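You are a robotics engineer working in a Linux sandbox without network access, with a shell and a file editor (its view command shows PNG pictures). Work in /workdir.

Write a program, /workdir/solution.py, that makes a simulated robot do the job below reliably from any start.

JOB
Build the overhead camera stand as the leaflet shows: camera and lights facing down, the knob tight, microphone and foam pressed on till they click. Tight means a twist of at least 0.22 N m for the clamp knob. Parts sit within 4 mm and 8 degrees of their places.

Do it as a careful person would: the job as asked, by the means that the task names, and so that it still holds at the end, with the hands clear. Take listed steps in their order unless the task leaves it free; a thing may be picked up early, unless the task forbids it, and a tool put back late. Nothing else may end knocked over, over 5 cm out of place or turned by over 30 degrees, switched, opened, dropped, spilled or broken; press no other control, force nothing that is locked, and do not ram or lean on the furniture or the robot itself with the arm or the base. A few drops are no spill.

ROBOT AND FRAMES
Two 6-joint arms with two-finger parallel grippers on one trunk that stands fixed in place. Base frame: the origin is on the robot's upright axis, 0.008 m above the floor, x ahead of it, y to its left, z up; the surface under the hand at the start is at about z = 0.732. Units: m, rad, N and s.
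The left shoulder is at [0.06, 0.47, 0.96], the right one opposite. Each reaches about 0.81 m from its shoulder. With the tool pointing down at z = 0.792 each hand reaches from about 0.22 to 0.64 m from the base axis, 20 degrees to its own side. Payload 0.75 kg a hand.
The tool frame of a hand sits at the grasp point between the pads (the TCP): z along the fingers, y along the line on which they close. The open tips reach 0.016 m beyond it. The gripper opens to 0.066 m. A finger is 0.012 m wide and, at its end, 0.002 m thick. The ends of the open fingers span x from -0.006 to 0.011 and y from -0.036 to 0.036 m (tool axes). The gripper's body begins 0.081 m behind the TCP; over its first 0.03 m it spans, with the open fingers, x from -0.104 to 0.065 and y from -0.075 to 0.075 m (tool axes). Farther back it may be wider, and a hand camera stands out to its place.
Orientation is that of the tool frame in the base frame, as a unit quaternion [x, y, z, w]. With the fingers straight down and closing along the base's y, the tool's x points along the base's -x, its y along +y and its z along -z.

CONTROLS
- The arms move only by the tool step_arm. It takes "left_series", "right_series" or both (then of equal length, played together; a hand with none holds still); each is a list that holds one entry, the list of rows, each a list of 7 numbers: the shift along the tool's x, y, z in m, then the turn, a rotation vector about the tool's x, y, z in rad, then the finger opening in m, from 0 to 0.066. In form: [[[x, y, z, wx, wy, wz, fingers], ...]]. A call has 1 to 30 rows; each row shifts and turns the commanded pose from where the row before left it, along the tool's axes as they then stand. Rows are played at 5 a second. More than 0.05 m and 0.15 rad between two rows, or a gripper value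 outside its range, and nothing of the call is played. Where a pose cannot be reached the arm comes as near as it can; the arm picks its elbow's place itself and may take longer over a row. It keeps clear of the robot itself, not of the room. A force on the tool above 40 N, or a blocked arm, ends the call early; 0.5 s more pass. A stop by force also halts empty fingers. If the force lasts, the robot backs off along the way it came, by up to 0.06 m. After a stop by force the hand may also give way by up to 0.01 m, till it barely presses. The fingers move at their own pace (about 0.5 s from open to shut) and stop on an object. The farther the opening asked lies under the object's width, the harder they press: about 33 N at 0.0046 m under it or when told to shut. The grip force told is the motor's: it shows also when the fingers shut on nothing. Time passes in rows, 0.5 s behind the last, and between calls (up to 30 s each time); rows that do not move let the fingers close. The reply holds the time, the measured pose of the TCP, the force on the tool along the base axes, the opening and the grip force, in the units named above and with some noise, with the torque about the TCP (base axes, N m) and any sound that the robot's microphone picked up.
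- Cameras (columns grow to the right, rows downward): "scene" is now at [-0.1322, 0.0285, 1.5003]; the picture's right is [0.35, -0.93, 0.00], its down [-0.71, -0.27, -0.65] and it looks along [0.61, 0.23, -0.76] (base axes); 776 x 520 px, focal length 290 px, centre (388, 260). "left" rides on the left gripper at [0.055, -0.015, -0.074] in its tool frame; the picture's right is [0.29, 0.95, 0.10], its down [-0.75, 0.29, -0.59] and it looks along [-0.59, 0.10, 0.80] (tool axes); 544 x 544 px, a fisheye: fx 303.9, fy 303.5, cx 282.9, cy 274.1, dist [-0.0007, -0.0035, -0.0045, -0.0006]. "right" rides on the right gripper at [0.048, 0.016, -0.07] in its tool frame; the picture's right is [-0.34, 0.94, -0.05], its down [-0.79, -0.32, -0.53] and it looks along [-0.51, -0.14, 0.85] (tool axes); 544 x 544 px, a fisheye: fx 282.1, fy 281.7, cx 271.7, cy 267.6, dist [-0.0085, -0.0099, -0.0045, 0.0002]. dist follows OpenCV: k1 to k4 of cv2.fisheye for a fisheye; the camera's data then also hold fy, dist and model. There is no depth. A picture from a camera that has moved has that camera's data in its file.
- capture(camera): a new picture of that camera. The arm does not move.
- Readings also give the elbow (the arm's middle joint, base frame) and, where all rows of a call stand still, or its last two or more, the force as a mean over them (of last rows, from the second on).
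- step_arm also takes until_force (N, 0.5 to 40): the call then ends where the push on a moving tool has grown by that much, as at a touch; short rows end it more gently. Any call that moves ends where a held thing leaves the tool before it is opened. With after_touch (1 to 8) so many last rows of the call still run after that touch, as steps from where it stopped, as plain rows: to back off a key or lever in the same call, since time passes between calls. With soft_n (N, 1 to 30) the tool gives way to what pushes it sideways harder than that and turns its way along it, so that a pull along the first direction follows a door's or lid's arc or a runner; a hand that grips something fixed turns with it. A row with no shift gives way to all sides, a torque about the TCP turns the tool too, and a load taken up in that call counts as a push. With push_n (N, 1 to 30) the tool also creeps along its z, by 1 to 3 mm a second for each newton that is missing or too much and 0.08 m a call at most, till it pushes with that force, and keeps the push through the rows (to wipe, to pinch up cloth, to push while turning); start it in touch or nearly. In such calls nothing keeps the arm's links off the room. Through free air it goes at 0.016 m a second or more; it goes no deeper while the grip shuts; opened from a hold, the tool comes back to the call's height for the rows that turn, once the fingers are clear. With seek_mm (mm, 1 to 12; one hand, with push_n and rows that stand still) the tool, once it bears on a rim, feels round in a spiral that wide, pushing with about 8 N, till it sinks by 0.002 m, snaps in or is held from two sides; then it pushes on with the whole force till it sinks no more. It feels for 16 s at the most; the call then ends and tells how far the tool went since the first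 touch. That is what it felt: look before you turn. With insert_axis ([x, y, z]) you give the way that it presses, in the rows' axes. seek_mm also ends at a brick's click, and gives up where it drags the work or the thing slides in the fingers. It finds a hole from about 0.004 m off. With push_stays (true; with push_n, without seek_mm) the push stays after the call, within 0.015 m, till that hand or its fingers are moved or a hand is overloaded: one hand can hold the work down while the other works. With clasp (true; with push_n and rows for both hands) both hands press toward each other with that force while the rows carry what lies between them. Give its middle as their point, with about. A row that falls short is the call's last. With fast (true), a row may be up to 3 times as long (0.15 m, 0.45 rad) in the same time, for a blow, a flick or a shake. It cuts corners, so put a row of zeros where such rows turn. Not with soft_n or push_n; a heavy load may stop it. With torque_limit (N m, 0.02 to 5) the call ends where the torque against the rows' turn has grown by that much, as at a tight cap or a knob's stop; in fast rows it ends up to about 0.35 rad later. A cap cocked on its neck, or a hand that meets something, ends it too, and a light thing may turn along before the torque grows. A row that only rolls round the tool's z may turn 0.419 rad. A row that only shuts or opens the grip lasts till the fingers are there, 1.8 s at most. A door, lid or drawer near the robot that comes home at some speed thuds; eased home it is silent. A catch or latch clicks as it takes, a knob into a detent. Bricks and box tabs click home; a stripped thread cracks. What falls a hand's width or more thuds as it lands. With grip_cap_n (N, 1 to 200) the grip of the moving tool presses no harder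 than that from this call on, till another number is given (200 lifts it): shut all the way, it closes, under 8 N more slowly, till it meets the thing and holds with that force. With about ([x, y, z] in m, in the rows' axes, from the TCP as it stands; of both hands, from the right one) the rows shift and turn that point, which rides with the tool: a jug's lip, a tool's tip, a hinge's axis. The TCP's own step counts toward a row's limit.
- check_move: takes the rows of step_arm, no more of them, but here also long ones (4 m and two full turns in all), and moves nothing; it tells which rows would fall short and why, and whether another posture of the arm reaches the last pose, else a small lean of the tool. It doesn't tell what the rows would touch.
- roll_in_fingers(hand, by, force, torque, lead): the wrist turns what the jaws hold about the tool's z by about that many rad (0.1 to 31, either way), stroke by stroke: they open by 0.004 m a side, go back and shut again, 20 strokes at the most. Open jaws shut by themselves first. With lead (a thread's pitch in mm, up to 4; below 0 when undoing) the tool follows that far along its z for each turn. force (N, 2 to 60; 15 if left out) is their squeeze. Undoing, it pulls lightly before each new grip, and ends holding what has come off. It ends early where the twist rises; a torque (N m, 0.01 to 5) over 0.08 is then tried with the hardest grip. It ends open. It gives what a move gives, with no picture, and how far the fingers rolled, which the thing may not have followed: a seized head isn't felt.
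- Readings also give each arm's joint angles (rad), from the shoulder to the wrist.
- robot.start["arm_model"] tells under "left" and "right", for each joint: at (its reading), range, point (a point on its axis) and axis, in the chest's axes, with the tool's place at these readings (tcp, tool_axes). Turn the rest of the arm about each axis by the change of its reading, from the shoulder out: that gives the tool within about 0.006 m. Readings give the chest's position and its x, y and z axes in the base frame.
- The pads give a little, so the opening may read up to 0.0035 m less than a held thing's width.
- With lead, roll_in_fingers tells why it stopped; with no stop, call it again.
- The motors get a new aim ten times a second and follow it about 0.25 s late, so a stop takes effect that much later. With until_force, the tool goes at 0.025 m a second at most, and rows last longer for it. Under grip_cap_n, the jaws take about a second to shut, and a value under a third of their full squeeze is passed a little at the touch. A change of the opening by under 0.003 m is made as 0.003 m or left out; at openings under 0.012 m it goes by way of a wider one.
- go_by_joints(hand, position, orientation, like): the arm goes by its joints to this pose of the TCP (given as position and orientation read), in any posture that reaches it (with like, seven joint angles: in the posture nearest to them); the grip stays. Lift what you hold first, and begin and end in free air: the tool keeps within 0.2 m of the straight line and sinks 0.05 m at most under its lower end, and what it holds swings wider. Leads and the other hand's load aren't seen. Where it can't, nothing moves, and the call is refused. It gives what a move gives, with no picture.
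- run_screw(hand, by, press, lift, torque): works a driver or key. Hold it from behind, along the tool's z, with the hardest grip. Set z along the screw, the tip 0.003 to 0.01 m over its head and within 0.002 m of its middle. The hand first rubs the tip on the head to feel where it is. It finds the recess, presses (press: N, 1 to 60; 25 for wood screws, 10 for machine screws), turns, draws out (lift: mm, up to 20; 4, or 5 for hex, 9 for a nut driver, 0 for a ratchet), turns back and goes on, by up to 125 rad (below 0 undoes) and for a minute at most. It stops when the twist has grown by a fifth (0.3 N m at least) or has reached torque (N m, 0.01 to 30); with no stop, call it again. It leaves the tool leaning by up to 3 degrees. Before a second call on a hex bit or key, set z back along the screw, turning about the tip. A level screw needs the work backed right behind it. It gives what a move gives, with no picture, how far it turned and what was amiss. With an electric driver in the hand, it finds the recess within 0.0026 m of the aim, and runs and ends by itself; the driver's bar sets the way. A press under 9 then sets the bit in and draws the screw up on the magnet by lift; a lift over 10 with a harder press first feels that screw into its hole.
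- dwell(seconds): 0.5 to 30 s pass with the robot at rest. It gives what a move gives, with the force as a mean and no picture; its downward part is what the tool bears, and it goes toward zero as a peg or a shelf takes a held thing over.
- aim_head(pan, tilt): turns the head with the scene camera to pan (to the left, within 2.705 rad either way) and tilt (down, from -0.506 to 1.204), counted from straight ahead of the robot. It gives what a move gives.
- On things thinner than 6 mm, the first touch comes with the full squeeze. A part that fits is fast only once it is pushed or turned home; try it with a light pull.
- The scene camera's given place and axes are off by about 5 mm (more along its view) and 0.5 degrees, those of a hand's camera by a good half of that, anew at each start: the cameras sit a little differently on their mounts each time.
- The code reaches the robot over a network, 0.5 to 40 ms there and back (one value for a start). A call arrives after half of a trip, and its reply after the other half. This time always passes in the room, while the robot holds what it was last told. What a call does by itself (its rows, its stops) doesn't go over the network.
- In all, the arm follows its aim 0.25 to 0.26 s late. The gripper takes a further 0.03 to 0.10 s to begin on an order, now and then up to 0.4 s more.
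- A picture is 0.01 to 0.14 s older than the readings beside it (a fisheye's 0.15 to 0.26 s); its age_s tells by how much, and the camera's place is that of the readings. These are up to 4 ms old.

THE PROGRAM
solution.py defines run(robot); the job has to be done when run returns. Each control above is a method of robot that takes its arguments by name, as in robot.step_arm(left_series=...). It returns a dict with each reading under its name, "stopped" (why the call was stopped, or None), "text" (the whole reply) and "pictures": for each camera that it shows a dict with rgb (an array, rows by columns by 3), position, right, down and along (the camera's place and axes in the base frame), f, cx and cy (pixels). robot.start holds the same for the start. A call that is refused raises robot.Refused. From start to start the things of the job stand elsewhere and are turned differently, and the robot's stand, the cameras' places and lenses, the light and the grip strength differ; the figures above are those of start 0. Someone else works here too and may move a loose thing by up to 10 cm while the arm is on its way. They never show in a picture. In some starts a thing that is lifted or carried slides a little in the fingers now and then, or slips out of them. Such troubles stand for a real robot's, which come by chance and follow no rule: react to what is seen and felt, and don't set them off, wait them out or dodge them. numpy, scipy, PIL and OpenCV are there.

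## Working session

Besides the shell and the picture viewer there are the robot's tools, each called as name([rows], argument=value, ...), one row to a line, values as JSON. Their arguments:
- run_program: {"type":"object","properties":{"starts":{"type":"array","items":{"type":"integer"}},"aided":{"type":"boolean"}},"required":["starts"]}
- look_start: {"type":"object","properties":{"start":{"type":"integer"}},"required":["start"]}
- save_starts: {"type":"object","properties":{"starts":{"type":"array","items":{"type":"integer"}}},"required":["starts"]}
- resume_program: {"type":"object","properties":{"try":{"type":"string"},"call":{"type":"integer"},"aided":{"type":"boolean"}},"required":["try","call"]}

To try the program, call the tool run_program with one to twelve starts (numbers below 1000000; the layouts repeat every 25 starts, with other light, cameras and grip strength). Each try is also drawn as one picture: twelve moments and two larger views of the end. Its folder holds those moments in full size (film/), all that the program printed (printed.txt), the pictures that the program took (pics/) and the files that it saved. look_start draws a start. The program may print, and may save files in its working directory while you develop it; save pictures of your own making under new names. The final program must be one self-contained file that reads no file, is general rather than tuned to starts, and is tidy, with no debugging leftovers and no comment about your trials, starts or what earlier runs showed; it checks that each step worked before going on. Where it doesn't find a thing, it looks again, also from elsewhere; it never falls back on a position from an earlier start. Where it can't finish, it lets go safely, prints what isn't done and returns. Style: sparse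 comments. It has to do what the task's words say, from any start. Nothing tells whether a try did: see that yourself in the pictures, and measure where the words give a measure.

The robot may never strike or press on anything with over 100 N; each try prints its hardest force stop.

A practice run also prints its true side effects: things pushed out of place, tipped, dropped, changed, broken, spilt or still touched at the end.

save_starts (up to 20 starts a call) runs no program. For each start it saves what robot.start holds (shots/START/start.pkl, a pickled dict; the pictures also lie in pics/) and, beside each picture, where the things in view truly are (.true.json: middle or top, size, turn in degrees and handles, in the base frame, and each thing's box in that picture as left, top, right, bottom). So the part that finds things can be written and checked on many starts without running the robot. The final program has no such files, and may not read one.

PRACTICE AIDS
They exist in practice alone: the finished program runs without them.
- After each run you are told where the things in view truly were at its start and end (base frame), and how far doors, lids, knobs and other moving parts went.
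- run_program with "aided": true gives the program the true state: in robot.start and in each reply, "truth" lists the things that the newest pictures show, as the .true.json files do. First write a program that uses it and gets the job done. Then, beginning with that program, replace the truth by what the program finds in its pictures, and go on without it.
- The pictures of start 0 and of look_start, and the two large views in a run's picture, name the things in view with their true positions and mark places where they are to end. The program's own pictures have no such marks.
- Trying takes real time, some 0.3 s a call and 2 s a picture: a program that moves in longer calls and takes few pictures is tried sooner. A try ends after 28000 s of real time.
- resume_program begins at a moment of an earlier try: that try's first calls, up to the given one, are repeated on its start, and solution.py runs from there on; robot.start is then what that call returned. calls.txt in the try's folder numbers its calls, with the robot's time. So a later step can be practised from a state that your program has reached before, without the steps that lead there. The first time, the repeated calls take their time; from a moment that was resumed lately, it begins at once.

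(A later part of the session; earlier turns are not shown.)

View /workdir/runs/004_start0/film.png

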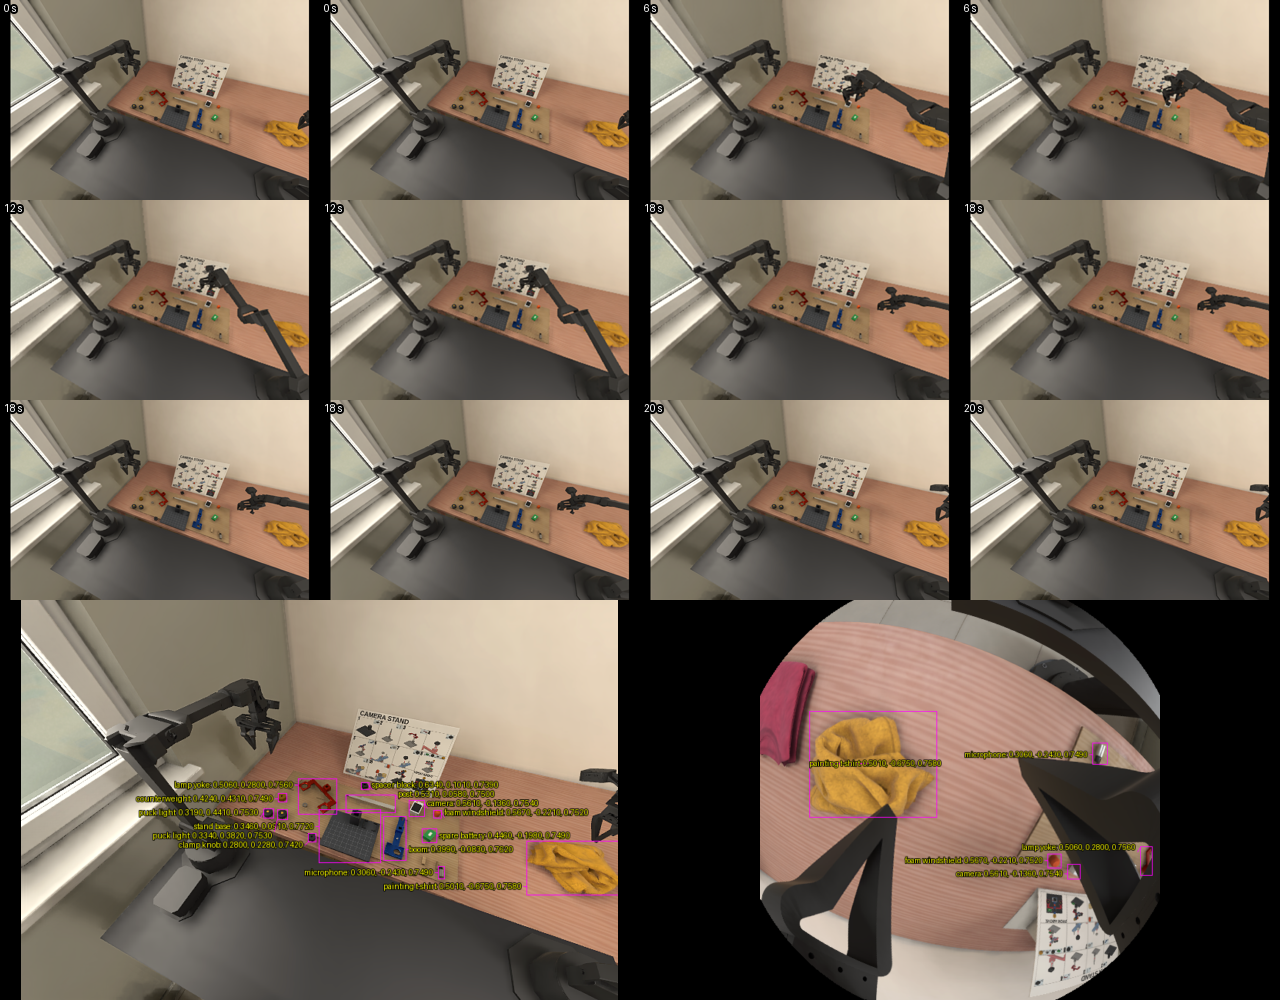

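```bash
cd /workdir; cat > dev/x0.py <<'E'
import numpy as np, cv2, time, pickle, os
from scipy.spatial.transform import Rotation as Rot
np.set_printoptions(suppress=True,linewidth=200)
def T_(R=None,p=None):
    T=np.eye(4)
    if R is not None: T[:3,:3]=R
    if p is not None: T[:3,3]=p
    return T
def rv(v): return Rot.from_rotvec(v).as_matrix()
def lg(R): return Rot.from_matrix(R).as_rotvec()
def rz(a): return rv([0,0,a])
def ry(a): return rv([0,a,0])
def rx(a): return rv([a,0,0])
inv=np.linalg.inv
DOWN=np.diag([-1.,1,-1])
SIDE={'left':1,'right':-1}
LO=np.array([-3.054,-1.815,0.30,-3.054,-1.8326,-3.054]);HI=np.array([3.054,1.2217,3.1067,3.054,2.199,3.054])
L1=np.hypot(0.05955,0.3);A1=np.arctan2(0.05955,0.3);L2=0.3;L3=0.1998
def shoulder(h): return np.array([0.06,0.47*SIDE[h],0.96])
def fk(h,q):
    R=rz(q[0])@ry(q[1]); p=shoulder(h)+R@[0.05955,0,0.3]
    R=R@ry(q[2]); p=p+R@[0,0,L2]
    R=R@rz(q[3])@ry(q[4])@rz(q[5])
    return T_(R,p+R@[0,0,L3])
def ik(h,T):
    w=T[:3,3]-L3*T[:3,2]-shoulder(h)
    q0=np.arctan2(w[1],w[0]); r=np.hypot(w[0],w[1]); d=np.linalg.norm(w)
    c=(d*d-L1*L1-L2*L2)/(2*L1*L2)
    if abs(c)>1: return None
    e=np.arccos(c); q2=e+A1
    q1=np.arctan2(r,w[2])-np.arctan2(L2*np.sin(e),L1+L2*np.cos(e))-A1
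    M=(rz(q0)@ry(q1+q2)).T@T[:3,:3]
    q=np.array([q0,q1,q2,np.arctan2(M[1,2],M[0,2]),np.arccos(np.clip(M[2,2],-1,1)),np.arctan2(M[2,1],-M[2,0])])
    return q
def okq(q): return q is not None and (q>LO).all() and (q<HI).all()
def jq(r,h):
    q=np.array(r[h+'_joint angles'])[[0,1,3,4,5,6]]
    return q*([-1,1,1,-1,1,-1] if h=='left' else 1)
def pose(r,h): return T_(Rot.from_quat(r[h+'_orientation']).as_matrix(),r[h+'_position'])
def camT(p): return T_(np.stack([p['right'],p['down'],p['along']],1),p['position'])
class X:
    def __init__(s,robot):
        s.r=robot; s.last=robot.start
        s.cmd={h:pose(s.last,h) for h in SIDE}
        s.cam={h:inv(s.cmd[h])@camT(s.last['pictures'][h]) for h in SIDE}
        s.w={'left':0.066,'right':0.066}
        s.log=[];s.mv=[]
    def rows(s,Ts,w):
        out=[]
        for A,B in zip(Ts,Ts[1:]):
            D=inv(A)@B; out.append([float(v) for v in list(D[:3,3])+list(lg(D[:3,:3]))+[w]])
        return out
    def go(s,h,B,w=None,hold=0,joint=False,quiet=False,ds=0.04,**k):
        if w is not None: s.w[h]=w
        A=s.cmd[h]
        if not okq(ik(h,B)): print('UNREACH',h,B[:3,3],ik(h,B)); return None
        n=1
        while 1:
            t=np.linspace(0,1,n+1)
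            if joint:
                qa,qb=ik(h,A),ik(h,B); Ts=[fk(h,qa+(qb-qa)*u) for u in t]
            else:
                r=lg(A[:3,:3].T@B[:3,:3]); Ts=[T_(A[:3,:3]@rv(r*u),A[:3,3]+u*(B[:3,3]-A[:3,3])) for u in t]
            rows=s.rows(Ts,s.w[h]); a=np.array(rows)
            if np.linalg.norm(a[:,:3],axis=1).max()<ds and np.linalg.norm(a[:,3:6],axis=1).max()<0.14: break
            n+=1
        rows+=[[0]*6+[s.w[h]]]*hold
        t=time.time()
        for i in range(0,len(rows),30):
            s.last=s.r.step_arm(**{h+'_series':[rows[i:i+30]]},**k)
        s.cmd[h]=B.copy()
        P=pose(s.last,h)
        s.mv.append((h,B.copy(),{k:v for k,v in s.last.items() if k not in('pictures','truth')}))
        extra=[l for l in s.last['text'].split('\n') if not l.startswith(('time_s','left_','right_','chest','head')) and 'joints allow' not in l]
        if not quiet or extra: print(h,'go',B[:3,3].round(3),'err mm',((P[:3,3]-B[:3,3])*1000).round(1),'dq',((ik(h,P)-ik(h,B))*1000).round(0),s.last['stopped'],s.last[h+'_wrist_force'],s.last[h+'_width'],round(time.time()-t,2),extra)
        return s.last
    def cap(s,c,tag=''):
        r=s.r.capture(camera=c)
        s.log.append((tag,c,{k:v for k,v in r.items()},{k:v for k,v in s.last.items() if k!='pictures'}))
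        return r
    def view(s,h,target,dist,elev,az=0,roll=0):
        """camera at dist from target, looking down by elev, azimuth relative to radial"""
        target=np.array(target,float); d=target-shoulder(h); a=np.arctan2(d[1],d[0])+az
        v=np.array([np.cos(a)*np.cos(elev),np.sin(a)*np.cos(elev),-np.sin(elev)])
        R=rz(a)@ry(-(np.pi/2-elev))@DOWN@rz(roll)@ry(0.25)
        return T_(R,target-v*dist-R@s.cam[h][:3,3])
    def save(s):
        pickle.dump((s.log,s.mv),open('log.pkl','wb'))
E
cat > dev/e1.py <<'E'
def run(robot):
    x=X(robot)
    print(os.getcwd(),os.cpu_count(),os.uname())
    for h in SIDE: print(jq(robot.start,h),ik(h,pose(robot.start,h)).round(4))
    for h,pts in (('right',[(0.76,-0.12,0.92),(0.72,-0.13,0.81),(0.73,-0.03,0.83)]),('left',[(0.77,0.13,0.93),(0.73,0.13,0.81),(0.74,0.03,0.85)])):
        home=x.cmd[h].copy()
        for p in pts:
            for dist in (0.15,0.17,0.2,0.23,0.26):
                T=x.view(h,p,dist,0.6,az=0.35*SIDE[h])
                if okq(ik(h,T)): break
            print(dist)
            if x.go(h,T,hold=2,joint=True): x.cap(h,'leaf')
        x.go(h,home,joint=True)
    x.save()
E
cat dev/x0.py dev/e1.py > solution.py
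```

```text
(no output)
```

run_program(starts=[0], aided=true)

```text
start 0: the program ran to its end; ended at 22 s after 14 calls; force stops 0; side effects: none; picture: runs/005_start0/film.png
truly, at the start (base frame, m): stand base middle [0.346, 0.091, 0.772], turned -92.0 degrees; post middle [0.531, 0.058, 0.75], turned -45.0 degrees; lamp yoke middle [0.506, 0.28, 0.756], turned -124.0 degrees; spacer block middle [0.634, 0.101, 0.739], turned -54.0 degrees; boom middle [0.399, -0.083, 0.762], turned -93.0 degrees; washer middle [0.42, 0.317, 0.748], turned -105.0 degrees; counterweight middle [0.424, 0.431, 0.749], turned -122.0 degrees; camera middle [0.561, -0.136, 0.754], turned -13.0 degrees; puck light middle [0.334, 0.382, 0.753], turned -172.0 degrees; puck light middle [0.319, 0.441, 0.753], turned 180.0 degrees; spare battery middle [0.446, -0.198, 0.749], turned -25.0 degrees; clamp knob middle [0.28, 0.228, 0.742], turned 5.0 degrees; microphone middle [0.306, -0.243, 0.749], turned 2.0 degrees; foam windshield middle [0.567, -0.221, 0.752], turned 4.0 degrees; painting t-shirt middle [0.501, -0.675, 0.758], its own corners (two of the hem, then the upper outer ends) [[0.518, -0.684, 0.733], [0.486, -0.624, 0.733], [0.466, -0.587, 0.737], [0.564, -0.751, 0.733]], the middle of its top edge [0.505, -0.56, 0.733], 24% lying open
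truly, at the end (base frame, m): stand base middle [0.346, 0.091, 0.772], turned -92.0 degrees; post middle [0.531, 0.058, 0.75], turned -45.0 degrees; lamp yoke middle [0.506, 0.28, 0.756], turned -124.0 degrees; spacer block middle [0.634, 0.101, 0.739], turned -54.0 degrees; boom middle [0.399, -0.083, 0.762], turned -93.0 degrees; counterweight middle [0.424, 0.431, 0.749], turned -122.0 degrees; camera middle [0.561, -0.136, 0.754], turned -13.0 degrees; puck light middle [0.334, 0.382, 0.753], turned -172.0 degrees; puck light middle [0.319, 0.441, 0.753], turned 180.0 degrees; spare battery middle [0.446, -0.198, 0.749], turned -25.0 degrees; clamp knob middle [0.28, 0.228, 0.742], turned 5.0 degrees; microphone middle [0.306, -0.243, 0.749], turned 2.0 degrees; foam windshield middle [0.567, -0.221, 0.752], turned 4.0 degrees; painting t-shirt middle [0.501, -0.675, 0.758], its own corners (two of the hem, then the upper outer ends) [[0.518, -0.684, 0.733], [0.486, -0.624, 0.733], [0.466, -0.587, 0.737], [0.564, -0.751, 0.733]], the middle of its top edge [0.505, -0.56, 0.733], 24% lying open
/workdir/runs/005_start0 2 posix.uname_result(sysname='Linux', nodename='vm', release='7.3.0-fc-v793', version='#1 SMP PREEMPT_DYNAMIC Tue Jan  1 00:00:00 UTC 1980', machine='x86_64')
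[-0.059 -0.042  1.719  0.002  1.484 -0.058] [-0.0597 -0.042   1.7186  0.0009  1.4831 -0.0578]
[-0.384  0.094  1.857 -0.002  1.216 -0.38 ] [-0.3837  0.0931  1.8586 -0.0016  1.2151 -0.3792]
0.23
right go [ 0.656 -0.149  1.03 ] err mm [ 1.8  2.5 -4.9] dq [   3.   59. -103.    1.   60.  -34.] None [-6.2, -4.5, -1.0] 0.066 3.0 []
0.15
right go [ 0.682 -0.152  0.874] err mm [-1.1  1.3 -1.8] dq [ 5.  6. -6. -9.  8. -2.] None [0.9, 1.2, 1.4] 0.066 1.09 []
0.23
right go [ 0.63  -0.071  0.94 ] err mm [ -1.7  -2.  -27.5] dq [  3.  35.  11. -18.  -1.   8.] None [4.7, 4.5, -0.1] 0.066 1.04 []
right go [ 0.394 -0.605  0.942] err mm [ 5.  -1.2 -1.7] dq [  3.  17. -17.  -2.  -1.   6.] None [3.3, -1.4, -0.6] 0.066 2.99 []
0.26
left go [0.647 0.157 1.057] err mm [ 3.   1.6 -1.1] dq [  3.  36. -66.   0.  37.  21.] None [-4.7, 3.7, -1.9] 0.066 2.34 []
0.15
left go [0.698 0.149 0.875] err mm [-1.8 -1.7  1.9] dq [ -4.   3. -16.  -2.  21.  16.] None [-2.3, 0.9, 1.3] 0.066 1.33 []
0.26
left go [0.622 0.073 0.977] err mm [  0.8   0.8 -18.4] dq [ -0.  33. -12.   7.  11.   7.] None [4.8, -4.0, -1.2] 0.066 1.16 []
left go [0.401 0.45  1.031] err mm [ 2.2 -2.2 -2.2] dq [-8.  7. -1.  4. -8. -7.] None [2.8, -1.1, 0.2] 0.066 2.03 []
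```

```bash
cd /workdir; cat > dev/u.py <<'E'
import sys; sys.path.insert(0,'/workdir/dev')
from x0 import *
def proj(p,P):
    P=np.asarray(P,float)
    if 'dist' not in p: return P[...,:2]/P[...,2:]*p['f']+[p['cx'],p['cy']]
    r=np.hypot(P[...,0],P[...,1]);t=np.arctan2(r,P[...,2]);k=p['dist'];t2=t*t
    s=t*(1+t2*(k[0]+t2*(k[1]+t2*(k[2]+t2*k[3]))))/np.maximum(r,1e-9)
    return np.stack([P[...,0]*s*p['f']+p['cx'],P[...,1]*s*p['fy']+p['cy']],-1)
def virt(p,target,fov,n=700,up=(0,0,1)):
    C=camT(p);z=np.array(target)-C[:3,3];z/=np.linalg.norm(z);x=np.cross(z,up);x/=np.linalg.norm(x);y=np.cross(z,x)
    a=np.linspace(-1,1,n)*np.tan(fov/2);u,v=np.meshgrid(a,a)
    d=(u[...,None]*x+v[...,None]*y+z)@C[:3,:3]
    m=proj(p,d).astype('f')
    return cv2.remap(p['rgb'],m[...,0],m[...,1],cv2.INTER_CUBIC)[...,::-1].copy()
def grid(ims,c):
    ims=list(ims)
    while len(ims)%c: ims.append(ims[0]*0)
    return np.vstack([np.hstack(ims[i:i+c]) for i in range(0,len(ims),c)])
E
python3 - <<'E'
import sys; sys.path.insert(0,'/workdir/dev')
from u import *
L,_=pickle.load(open('/workdir/runs/005_start0/log.pkl','rb'))
pts=[(0.76,-0.10,0.9),(0.72,-0.11,0.81),(0.73,-0.03,0.83),(0.77,0.11,0.9),(0.73,0.12,0.81),(0.74,0.03,0.85)]
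ims=[virt(l[2]['pictures'][l[1]],t,1.3) for l,t in zip(L,pts)]
cv2.imwrite('/workdir/tmp/a.png',grid([ims[3],ims[0],ims[4],ims[1]],2))
E
```

```text
(no output)
```

View /workdir/tmp/a.png

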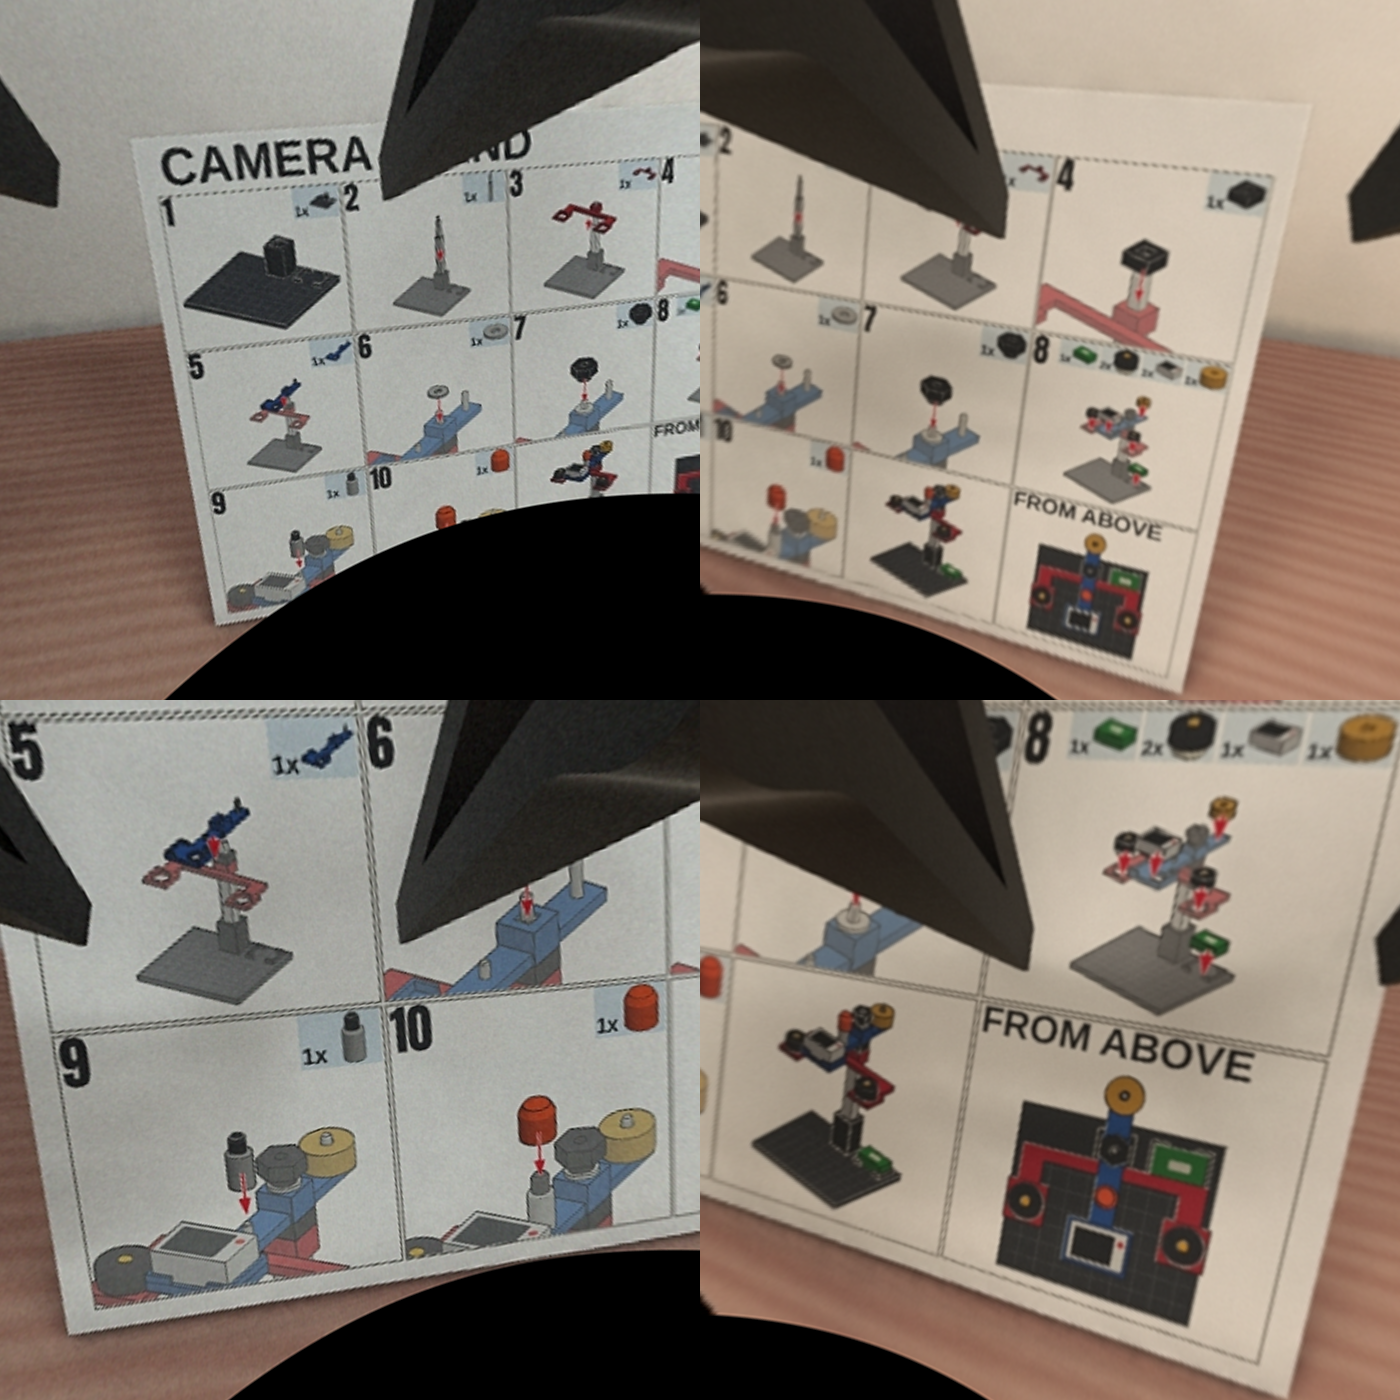

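```bash
cd /workdir; cat > dev/e1.py <<'E'
def run(robot):
    x=X(robot); t0=time.time()
    tr=[t for t in robot.start['truth'] if 'size' in t and 'camera stand' not in t['name']]
    for h in SIDE: x.go(h,fk(h,np.array([0.1*SIDE[h],-0.2,1.7,0,1.5,0])),joint=True,quiet=True)
    robot.aim_head(pan=0,tilt=0.9); x.cap('scene')
    for h in SIDE:
        home=x.cmd[h].copy()
        for t in sorted(tr,key=lambda t:-SIDE[h]*t['centre'][1]):
            c=np.array(t['centre'])
            if c[1]*SIDE[h]<-0.1 or (c[1]*SIDE[h]<0.02 and t['name'] not in('post','stand base')): continue
            pts=[c]
            if t['name'] in('post',): pts=[c+[0,0.08*SIDE[h],0]]
            if t['name']=='boom': pts=[c+rz(np.radians(t['yaw']))@[0,k*0.055,0] for k in(-1,1)]
            if t['name']=='lamp yoke': pts=[c+rz(np.radians(t['yaw']))@k for k in([0,0.04,0],[0.08,-0.03,0])]
            if t['name']=='stand base': pts=[c+rz(np.radians(t['yaw']))@k for k in([0.02,0.06,0.02],)]
            for p in pts:
                for elev,az,roll in((1.45,0,0),(0.85,0,0),(0.7,0.6*SIDE[h],2.6*SIDE[h])):
                    for dist in np.arange(0.1,0.24,0.01):
                        T=x.view(h,p,dist,elev,az,roll)
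                        low=min((T@[a,b,cc,1])[2] for a,b,cc in[(0,.036,.016),(0,-.036,.016),(-.104,.075,-.081),(-.104,-.075,-.081),(.07,.075,-.07),(.07,-.075,-.07)])
                        q=ik(h,T)
                        if okq(q) and q[2]>0.6 and low>t['foot_top_z'][1]+0.03: break
                    else: continue
                    up=x.cmd[h].copy(); up[2,3]=max(up[2,3],0.9)
                    x.go(h,up,quiet=True)
                    up=T.copy(); up[2,3]=max(up[2,3],0.9)
                    x.go(h,up,joint=True,quiet=True)
                    if x.go(h,T,hold=2,quiet=True): x.cap(h,(t['name'],p))
        up=x.cmd[h].copy(); up[2,3]=max(up[2,3],0.9)
        x.go(h,up,quiet=True)
        x.go(h,home,joint=True,quiet=True)
    x.save(); print(t0,time.time()-t0,len(x.log))
E
cat dev/x0.py dev/e1.py > solution.py
```

```text
(no output)
```

run_program(starts=[0,8,13], aided=true)

```text
start 0: the program ran to its end; ended at 138 s after 124 calls; force stops 0; side effects: none; picture: runs/006_start0/film.png
truly, at the start (base frame, m): stand base middle [0.346, 0.091, 0.772], turned -92.0 degrees; post middle [0.531, 0.058, 0.75], turned -45.0 degrees; lamp yoke middle [0.506, 0.28, 0.756], turned -124.0 degrees; spacer block middle [0.634, 0.101, 0.739], turned -54.0 degrees; boom middle [0.399, -0.083, 0.762], turned -93.0 degrees; washer middle [0.42, 0.317, 0.748], turned -105.0 degrees; counterweight middle [0.424, 0.431, 0.749], turned -122.0 degrees; camera middle [0.561, -0.136, 0.754], turned -13.0 degrees; puck light middle [0.334, 0.382, 0.753], turned -172.0 degrees; puck light middle [0.319, 0.441, 0.753], turned 180.0 degrees; spare battery middle [0.446, -0.198, 0.749], turned -25.0 degrees; clamp knob middle [0.28, 0.228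, 0.742], turned 5.0 degrees; microphone middle [0.306, -0.243, 0.749], turned 2.0 degrees; foam windshield middle [0.567, -0.221, 0.752], turned 4.0 degrees; painting t-shirt middle [0.501, -0.675, 0.758], its own corners (two of the hem, then the upper outer ends) [[0.518, -0.684, 0.733], [0.486, -0.624, 0.733], [0.466, -0.587, 0.737], [0.564, -0.751, 0.733]], the middle of its top edge [0.505, -0.56, 0.733], 24% lying open
truly, at the end (base frame, m): stand base middle [0.346, 0.091, 0.772], turned -92.0 degrees; post middle [0.531, 0.058, 0.75], turned -45.0 degrees; lamp yoke middle [0.506, 0.28, 0.756], turned -124.0 degrees; spacer block middle [0.634, 0.101, 0.739], turned -54.0 degrees; boom middle [0.399, -0.083, 0.762], turned -93.0 degrees; washer middle [0.42, 0.317, 0.748], turned -105.0 degrees; counterweight middle [0.424, 0.431, 0.749], turned -122.0 degrees; camera middle [0.561, -0.136, 0.754], turned -13.0 degrees; puck light middle [0.334, 0.382, 0.753], turned -172.0 degrees; puck light middle [0.319, 0.441, 0.753], turned 180.0 degrees; spare battery middle [0.446, -0.198, 0.749], turned -25.0 degrees; clamp knob middle [0.28, 0.228, 0.742], turned 5.0 degrees; microphone middle [0.306, -0.243, 0.749], turned 2.0 degrees; foam windshield middle [0.567, -0.221, 0.752], turned 4.0 degrees; painting t-shirt middle [0.501, -0.675, 0.758], its own corners (two of the hem, then the upper outer ends) [[0.518, -0.684, 0.733], [0.486, -0.624, 0.733], [0.466, -0.587, 0.737], [0.564, -0.751, 0.733]], the middle of its top edge [0.505, -0.56, 0.733], 24% lying open
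left go [0.31  0.458 0.817] err mm [ 3.4 -0.6 11.4] dq [   -3.   -53.   -14.  1098.    12. -1094.] None [1.0, 1.4, 0.8] 0.066 1.39 ["left hand out of reach, approached as far as the arm can: row 3 (row 3: the arm can't take that pose from this posture; short by 0.006 m and 0.0 rad)"]
1799054894.3665586 129.3113341331482 30

start 8: the program ran to its end; ended at 130 s after 116 calls; force stops 0; side effects: none; picture: runs/006_start8/film.png
truly, at the start (base frame, m): stand base middle [0.426, 0.14, 0.772], turned -88.0 degrees; post middle [0.591, 0.125, 0.748], turned -52.0 degrees; lamp yoke middle [0.561, 0.33, 0.755], turned 168.0 degrees; spacer block middle [0.303, 0.08, 0.737], turned -154.0 degrees; boom middle [0.466, -0.058, 0.761], turned -88.0 degrees; washer middle [0.439, 0.354, 0.747], turned -94.0 degrees; counterweight middle [0.305, 0.32, 0.744], turned -71.0 degrees; camera middle [0.501, -0.21, 0.753], turned 180.0 degrees; puck light middle [0.345, 0.386, 0.752], turned 130.0 degrees; puck light middle [0.282, 0.463, 0.75], turned -92.0 degrees; spare battery middle [0.555, -0.256, 0.747], turned 57.0 degrees; clamp knob middle [0.423, 0.484, 0.748], turned -72.0 degrees; microphone middle [0.402, -0.106, 0.747], turned 13.0 degrees; foam windshield middle [0.34, -0.212, 0.751], turned -44.0 degrees; camera stand board middle [0.483, 0.121, 0.739], turned -88.0 degrees; camera stand leaflet middle [0.783, 0.026, 0.856], turned -90.0 degrees
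truly, at the end (base frame, m): stand base middle [0.426, 0.14, 0.772], turned -88.0 degrees; post middle [0.591, 0.125, 0.748], turned -52.0 degrees; lamp yoke middle [0.561, 0.33, 0.755], turned 168.0 degrees; spacer block middle [0.303, 0.08, 0.737], turned -154.0 degrees; boom middle [0.466, -0.058, 0.761], turned -88.0 degrees; washer middle [0.439, 0.354, 0.747], turned -94.0 degrees; counterweight middle [0.305, 0.32, 0.744], turned -71.0 degrees; camera middle [0.501, -0.21, 0.753], turned 180.0 degrees; puck light middle [0.345, 0.386, 0.752], turned 130.0 degrees; puck light middle [0.282, 0.463, 0.75], turned -92.0 degrees; spare battery middle [0.555, -0.256, 0.747], turned 57.0 degrees; clamp knob middle [0.423, 0.484, 0.748], turned -72.0 degrees; microphone middle [0.402, -0.106, 0.747], turned 13.0 degrees; foam windshield middle [0.34, -0.212, 0.751], turned -44.0 degrees; painting t-shirt middle [0.546, -0.651, 0.756], its own corners (two of the hem, then the upper outer ends) [[0.563, -0.659, 0.732], [0.53, -0.6, 0.732], [0.509, -0.563, 0.736], [0.611, -0.724, 0.731]], the middle of its top edge [0.546, -0.536, 0.732], 24% lying open
left go [0.338 0.402 0.811] err mm [ 3.8 -2.4 11. ] dq [  -11.   -41.   -17.  1499.     1. -1511.] None [1.0, 0.9, 1.2] 0.0659 1.13 ["left hand out of reach, approached as far as the arm can: row 3 (row 3: the arm can't take that pose from this posture; short by 0.008 m and 0.0 rad)"]
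1799054901.1929562 121.825514793396 28

start 13: the program ran to its end; ended at 133 s after 120 calls; force stops 0; side effects: none; picture: runs/006_start13/film.png
truly, at the start (base frame, m): stand base middle [0.373, -0.02, 0.773], turned -97.0 degrees; post middle [0.553, -0.032, 0.75], turned 41.0 degrees; lamp yoke middle [0.652, 0.304, 0.752], turned 97.0 degrees; spacer block middle [0.37, 0.237, 0.747], turned 161.0 degrees; boom middle [0.416, -0.168, 0.762], turned -84.0 degrees; washer middle [0.448, 0.228, 0.748], turned -113.0 degrees; counterweight middle [0.307, 0.13, 0.746], turned -102.0 degrees; camera middle [0.445, -0.318, 0.754], turned -160.0 degrees; puck light middle [0.415, 0.432, 0.751], turned -33.0 degrees; puck light middle [0.586, 0.144, 0.754], turned -93.0 degrees; spare battery middle [0.544, -0.279, 0.749], turned -134.0 degrees; clamp knob middle [0.5, 0.022, 0.75], turned -28.0 degrees; microphone middle [0.396, -0.237, 0.749], turned 21.0 degrees; foam windshield middle [0.324, -0.353, 0.752], turned 132.0 degrees; camera stand board middle [0.46, -0.004, 0.74], turned -96.0 degrees
truly, at the end (base frame, m): stand base middle [0.373, -0.02, 0.773], turned -97.0 degrees; post middle [0.553, -0.032, 0.75], turned 41.0 degrees; lamp yoke middle [0.652, 0.304, 0.752], turned 97.0 degrees; spacer block middle [0.37, 0.237, 0.747], turned 161.0 degrees; boom middle [0.416, -0.168, 0.762], turned -84.0 degrees; washer middle [0.448, 0.228, 0.748], turned -113.0 degrees; counterweight middle [0.307, 0.13, 0.746], turned -102.0 degrees; camera middle [0.445, -0.318, 0.754], turned -160.0 degrees; puck light middle [0.415, 0.432, 0.751], turned -33.0 degrees; puck light middle [0.586, 0.144, 0.754], turned -93.0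 degrees; spare battery middle [0.544, -0.279, 0.749], turned -134.0 degrees; clamp knob middle [0.5, 0.022, 0.75], turned -28.0 degrees; microphone middle [0.396, -0.237, 0.749], turned 21.0 degrees; foam windshield middle [0.324, -0.353, 0.752], turned 132.0 degrees; painting t-shirt middle [0.448, -0.775, 0.758], its own corners (two of the hem, then the upper outer ends) [[0.465, -0.785, 0.733], [0.438, -0.723, 0.733], [0.421, -0.684, 0.737], [0.506, -0.855, 0.733]], the middle of its top edge [0.461, -0.661, 0.733], 24% lying open
right go [ 0.323 -0.374  0.808] err mm [ 1.6  6.  19.1] dq [   14.   -82.   -15. -1442.     8.  1458.] None [0.1, -0.8, 0.0] 0.0659 0.95 ["right hand out of reach, approached as far as the arm can: row 3 (row 3: the arm can't take that pose from this posture; short by 0.016 m and 0.0 rad)"]
1799054899.6657872 126.72294354438782 29
```

```bash
cd /workdir; python3 - <<'E'
import sys; sys.path.insert(0,'/workdir/dev')
from u import *
import collections
D=collections.defaultdict(list)
for st in (0,8,13):
    L,_=pickle.load(open(f'/workdir/runs/006_start{st}/log.pkl','rb'))
    for i,l in enumerate(L):
        if not l[0]: continue
        n,t=l[0];p=l[2]['pictures'][l[1]]
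        d=np.linalg.norm(t-p['position'])
        size={'stand base':0.16,'post':0.16,'lamp yoke':0.13,'boom':0.13,'camera':0.09,'spare battery':0.09}.get(n,0.07)
        im=virt(p,t,2*np.arctan(size/2/d),n=380 if size>0.1 else 254,up=np.array(p['down'])*0.3+[0,0,1])
        cv2.putText(im,f'{st}:{i} {d:.2f}',(3,14),0,0.5,(0,255,255),1)
        D[n].append(im)
cv2.imwrite('tmp/a.png',grid(D['stand base']+D['post'],4))
cv2.imwrite('tmp/b.png',grid((D['lamp yoke'][:7]+D['boom'])[:16],4))
cv2.imwrite('tmp/c.png',grid(sum([D[k][:6] for k in D if D[k][0].shape[0]<300],[]),7))
print({k:len(v) for k,v in D.items()})
E
```

```text
{'puck light': 11, 'counterweight': 6, 'washer': 6, 'lamp yoke': 10, 'clamp knob': 5, 'spacer block': 5, 'stand base': 6, 'post': 5, 'microphone': 6, 'foam windshield': 5, 'spare battery': 5, 'camera': 5, 'boom': 9}
```

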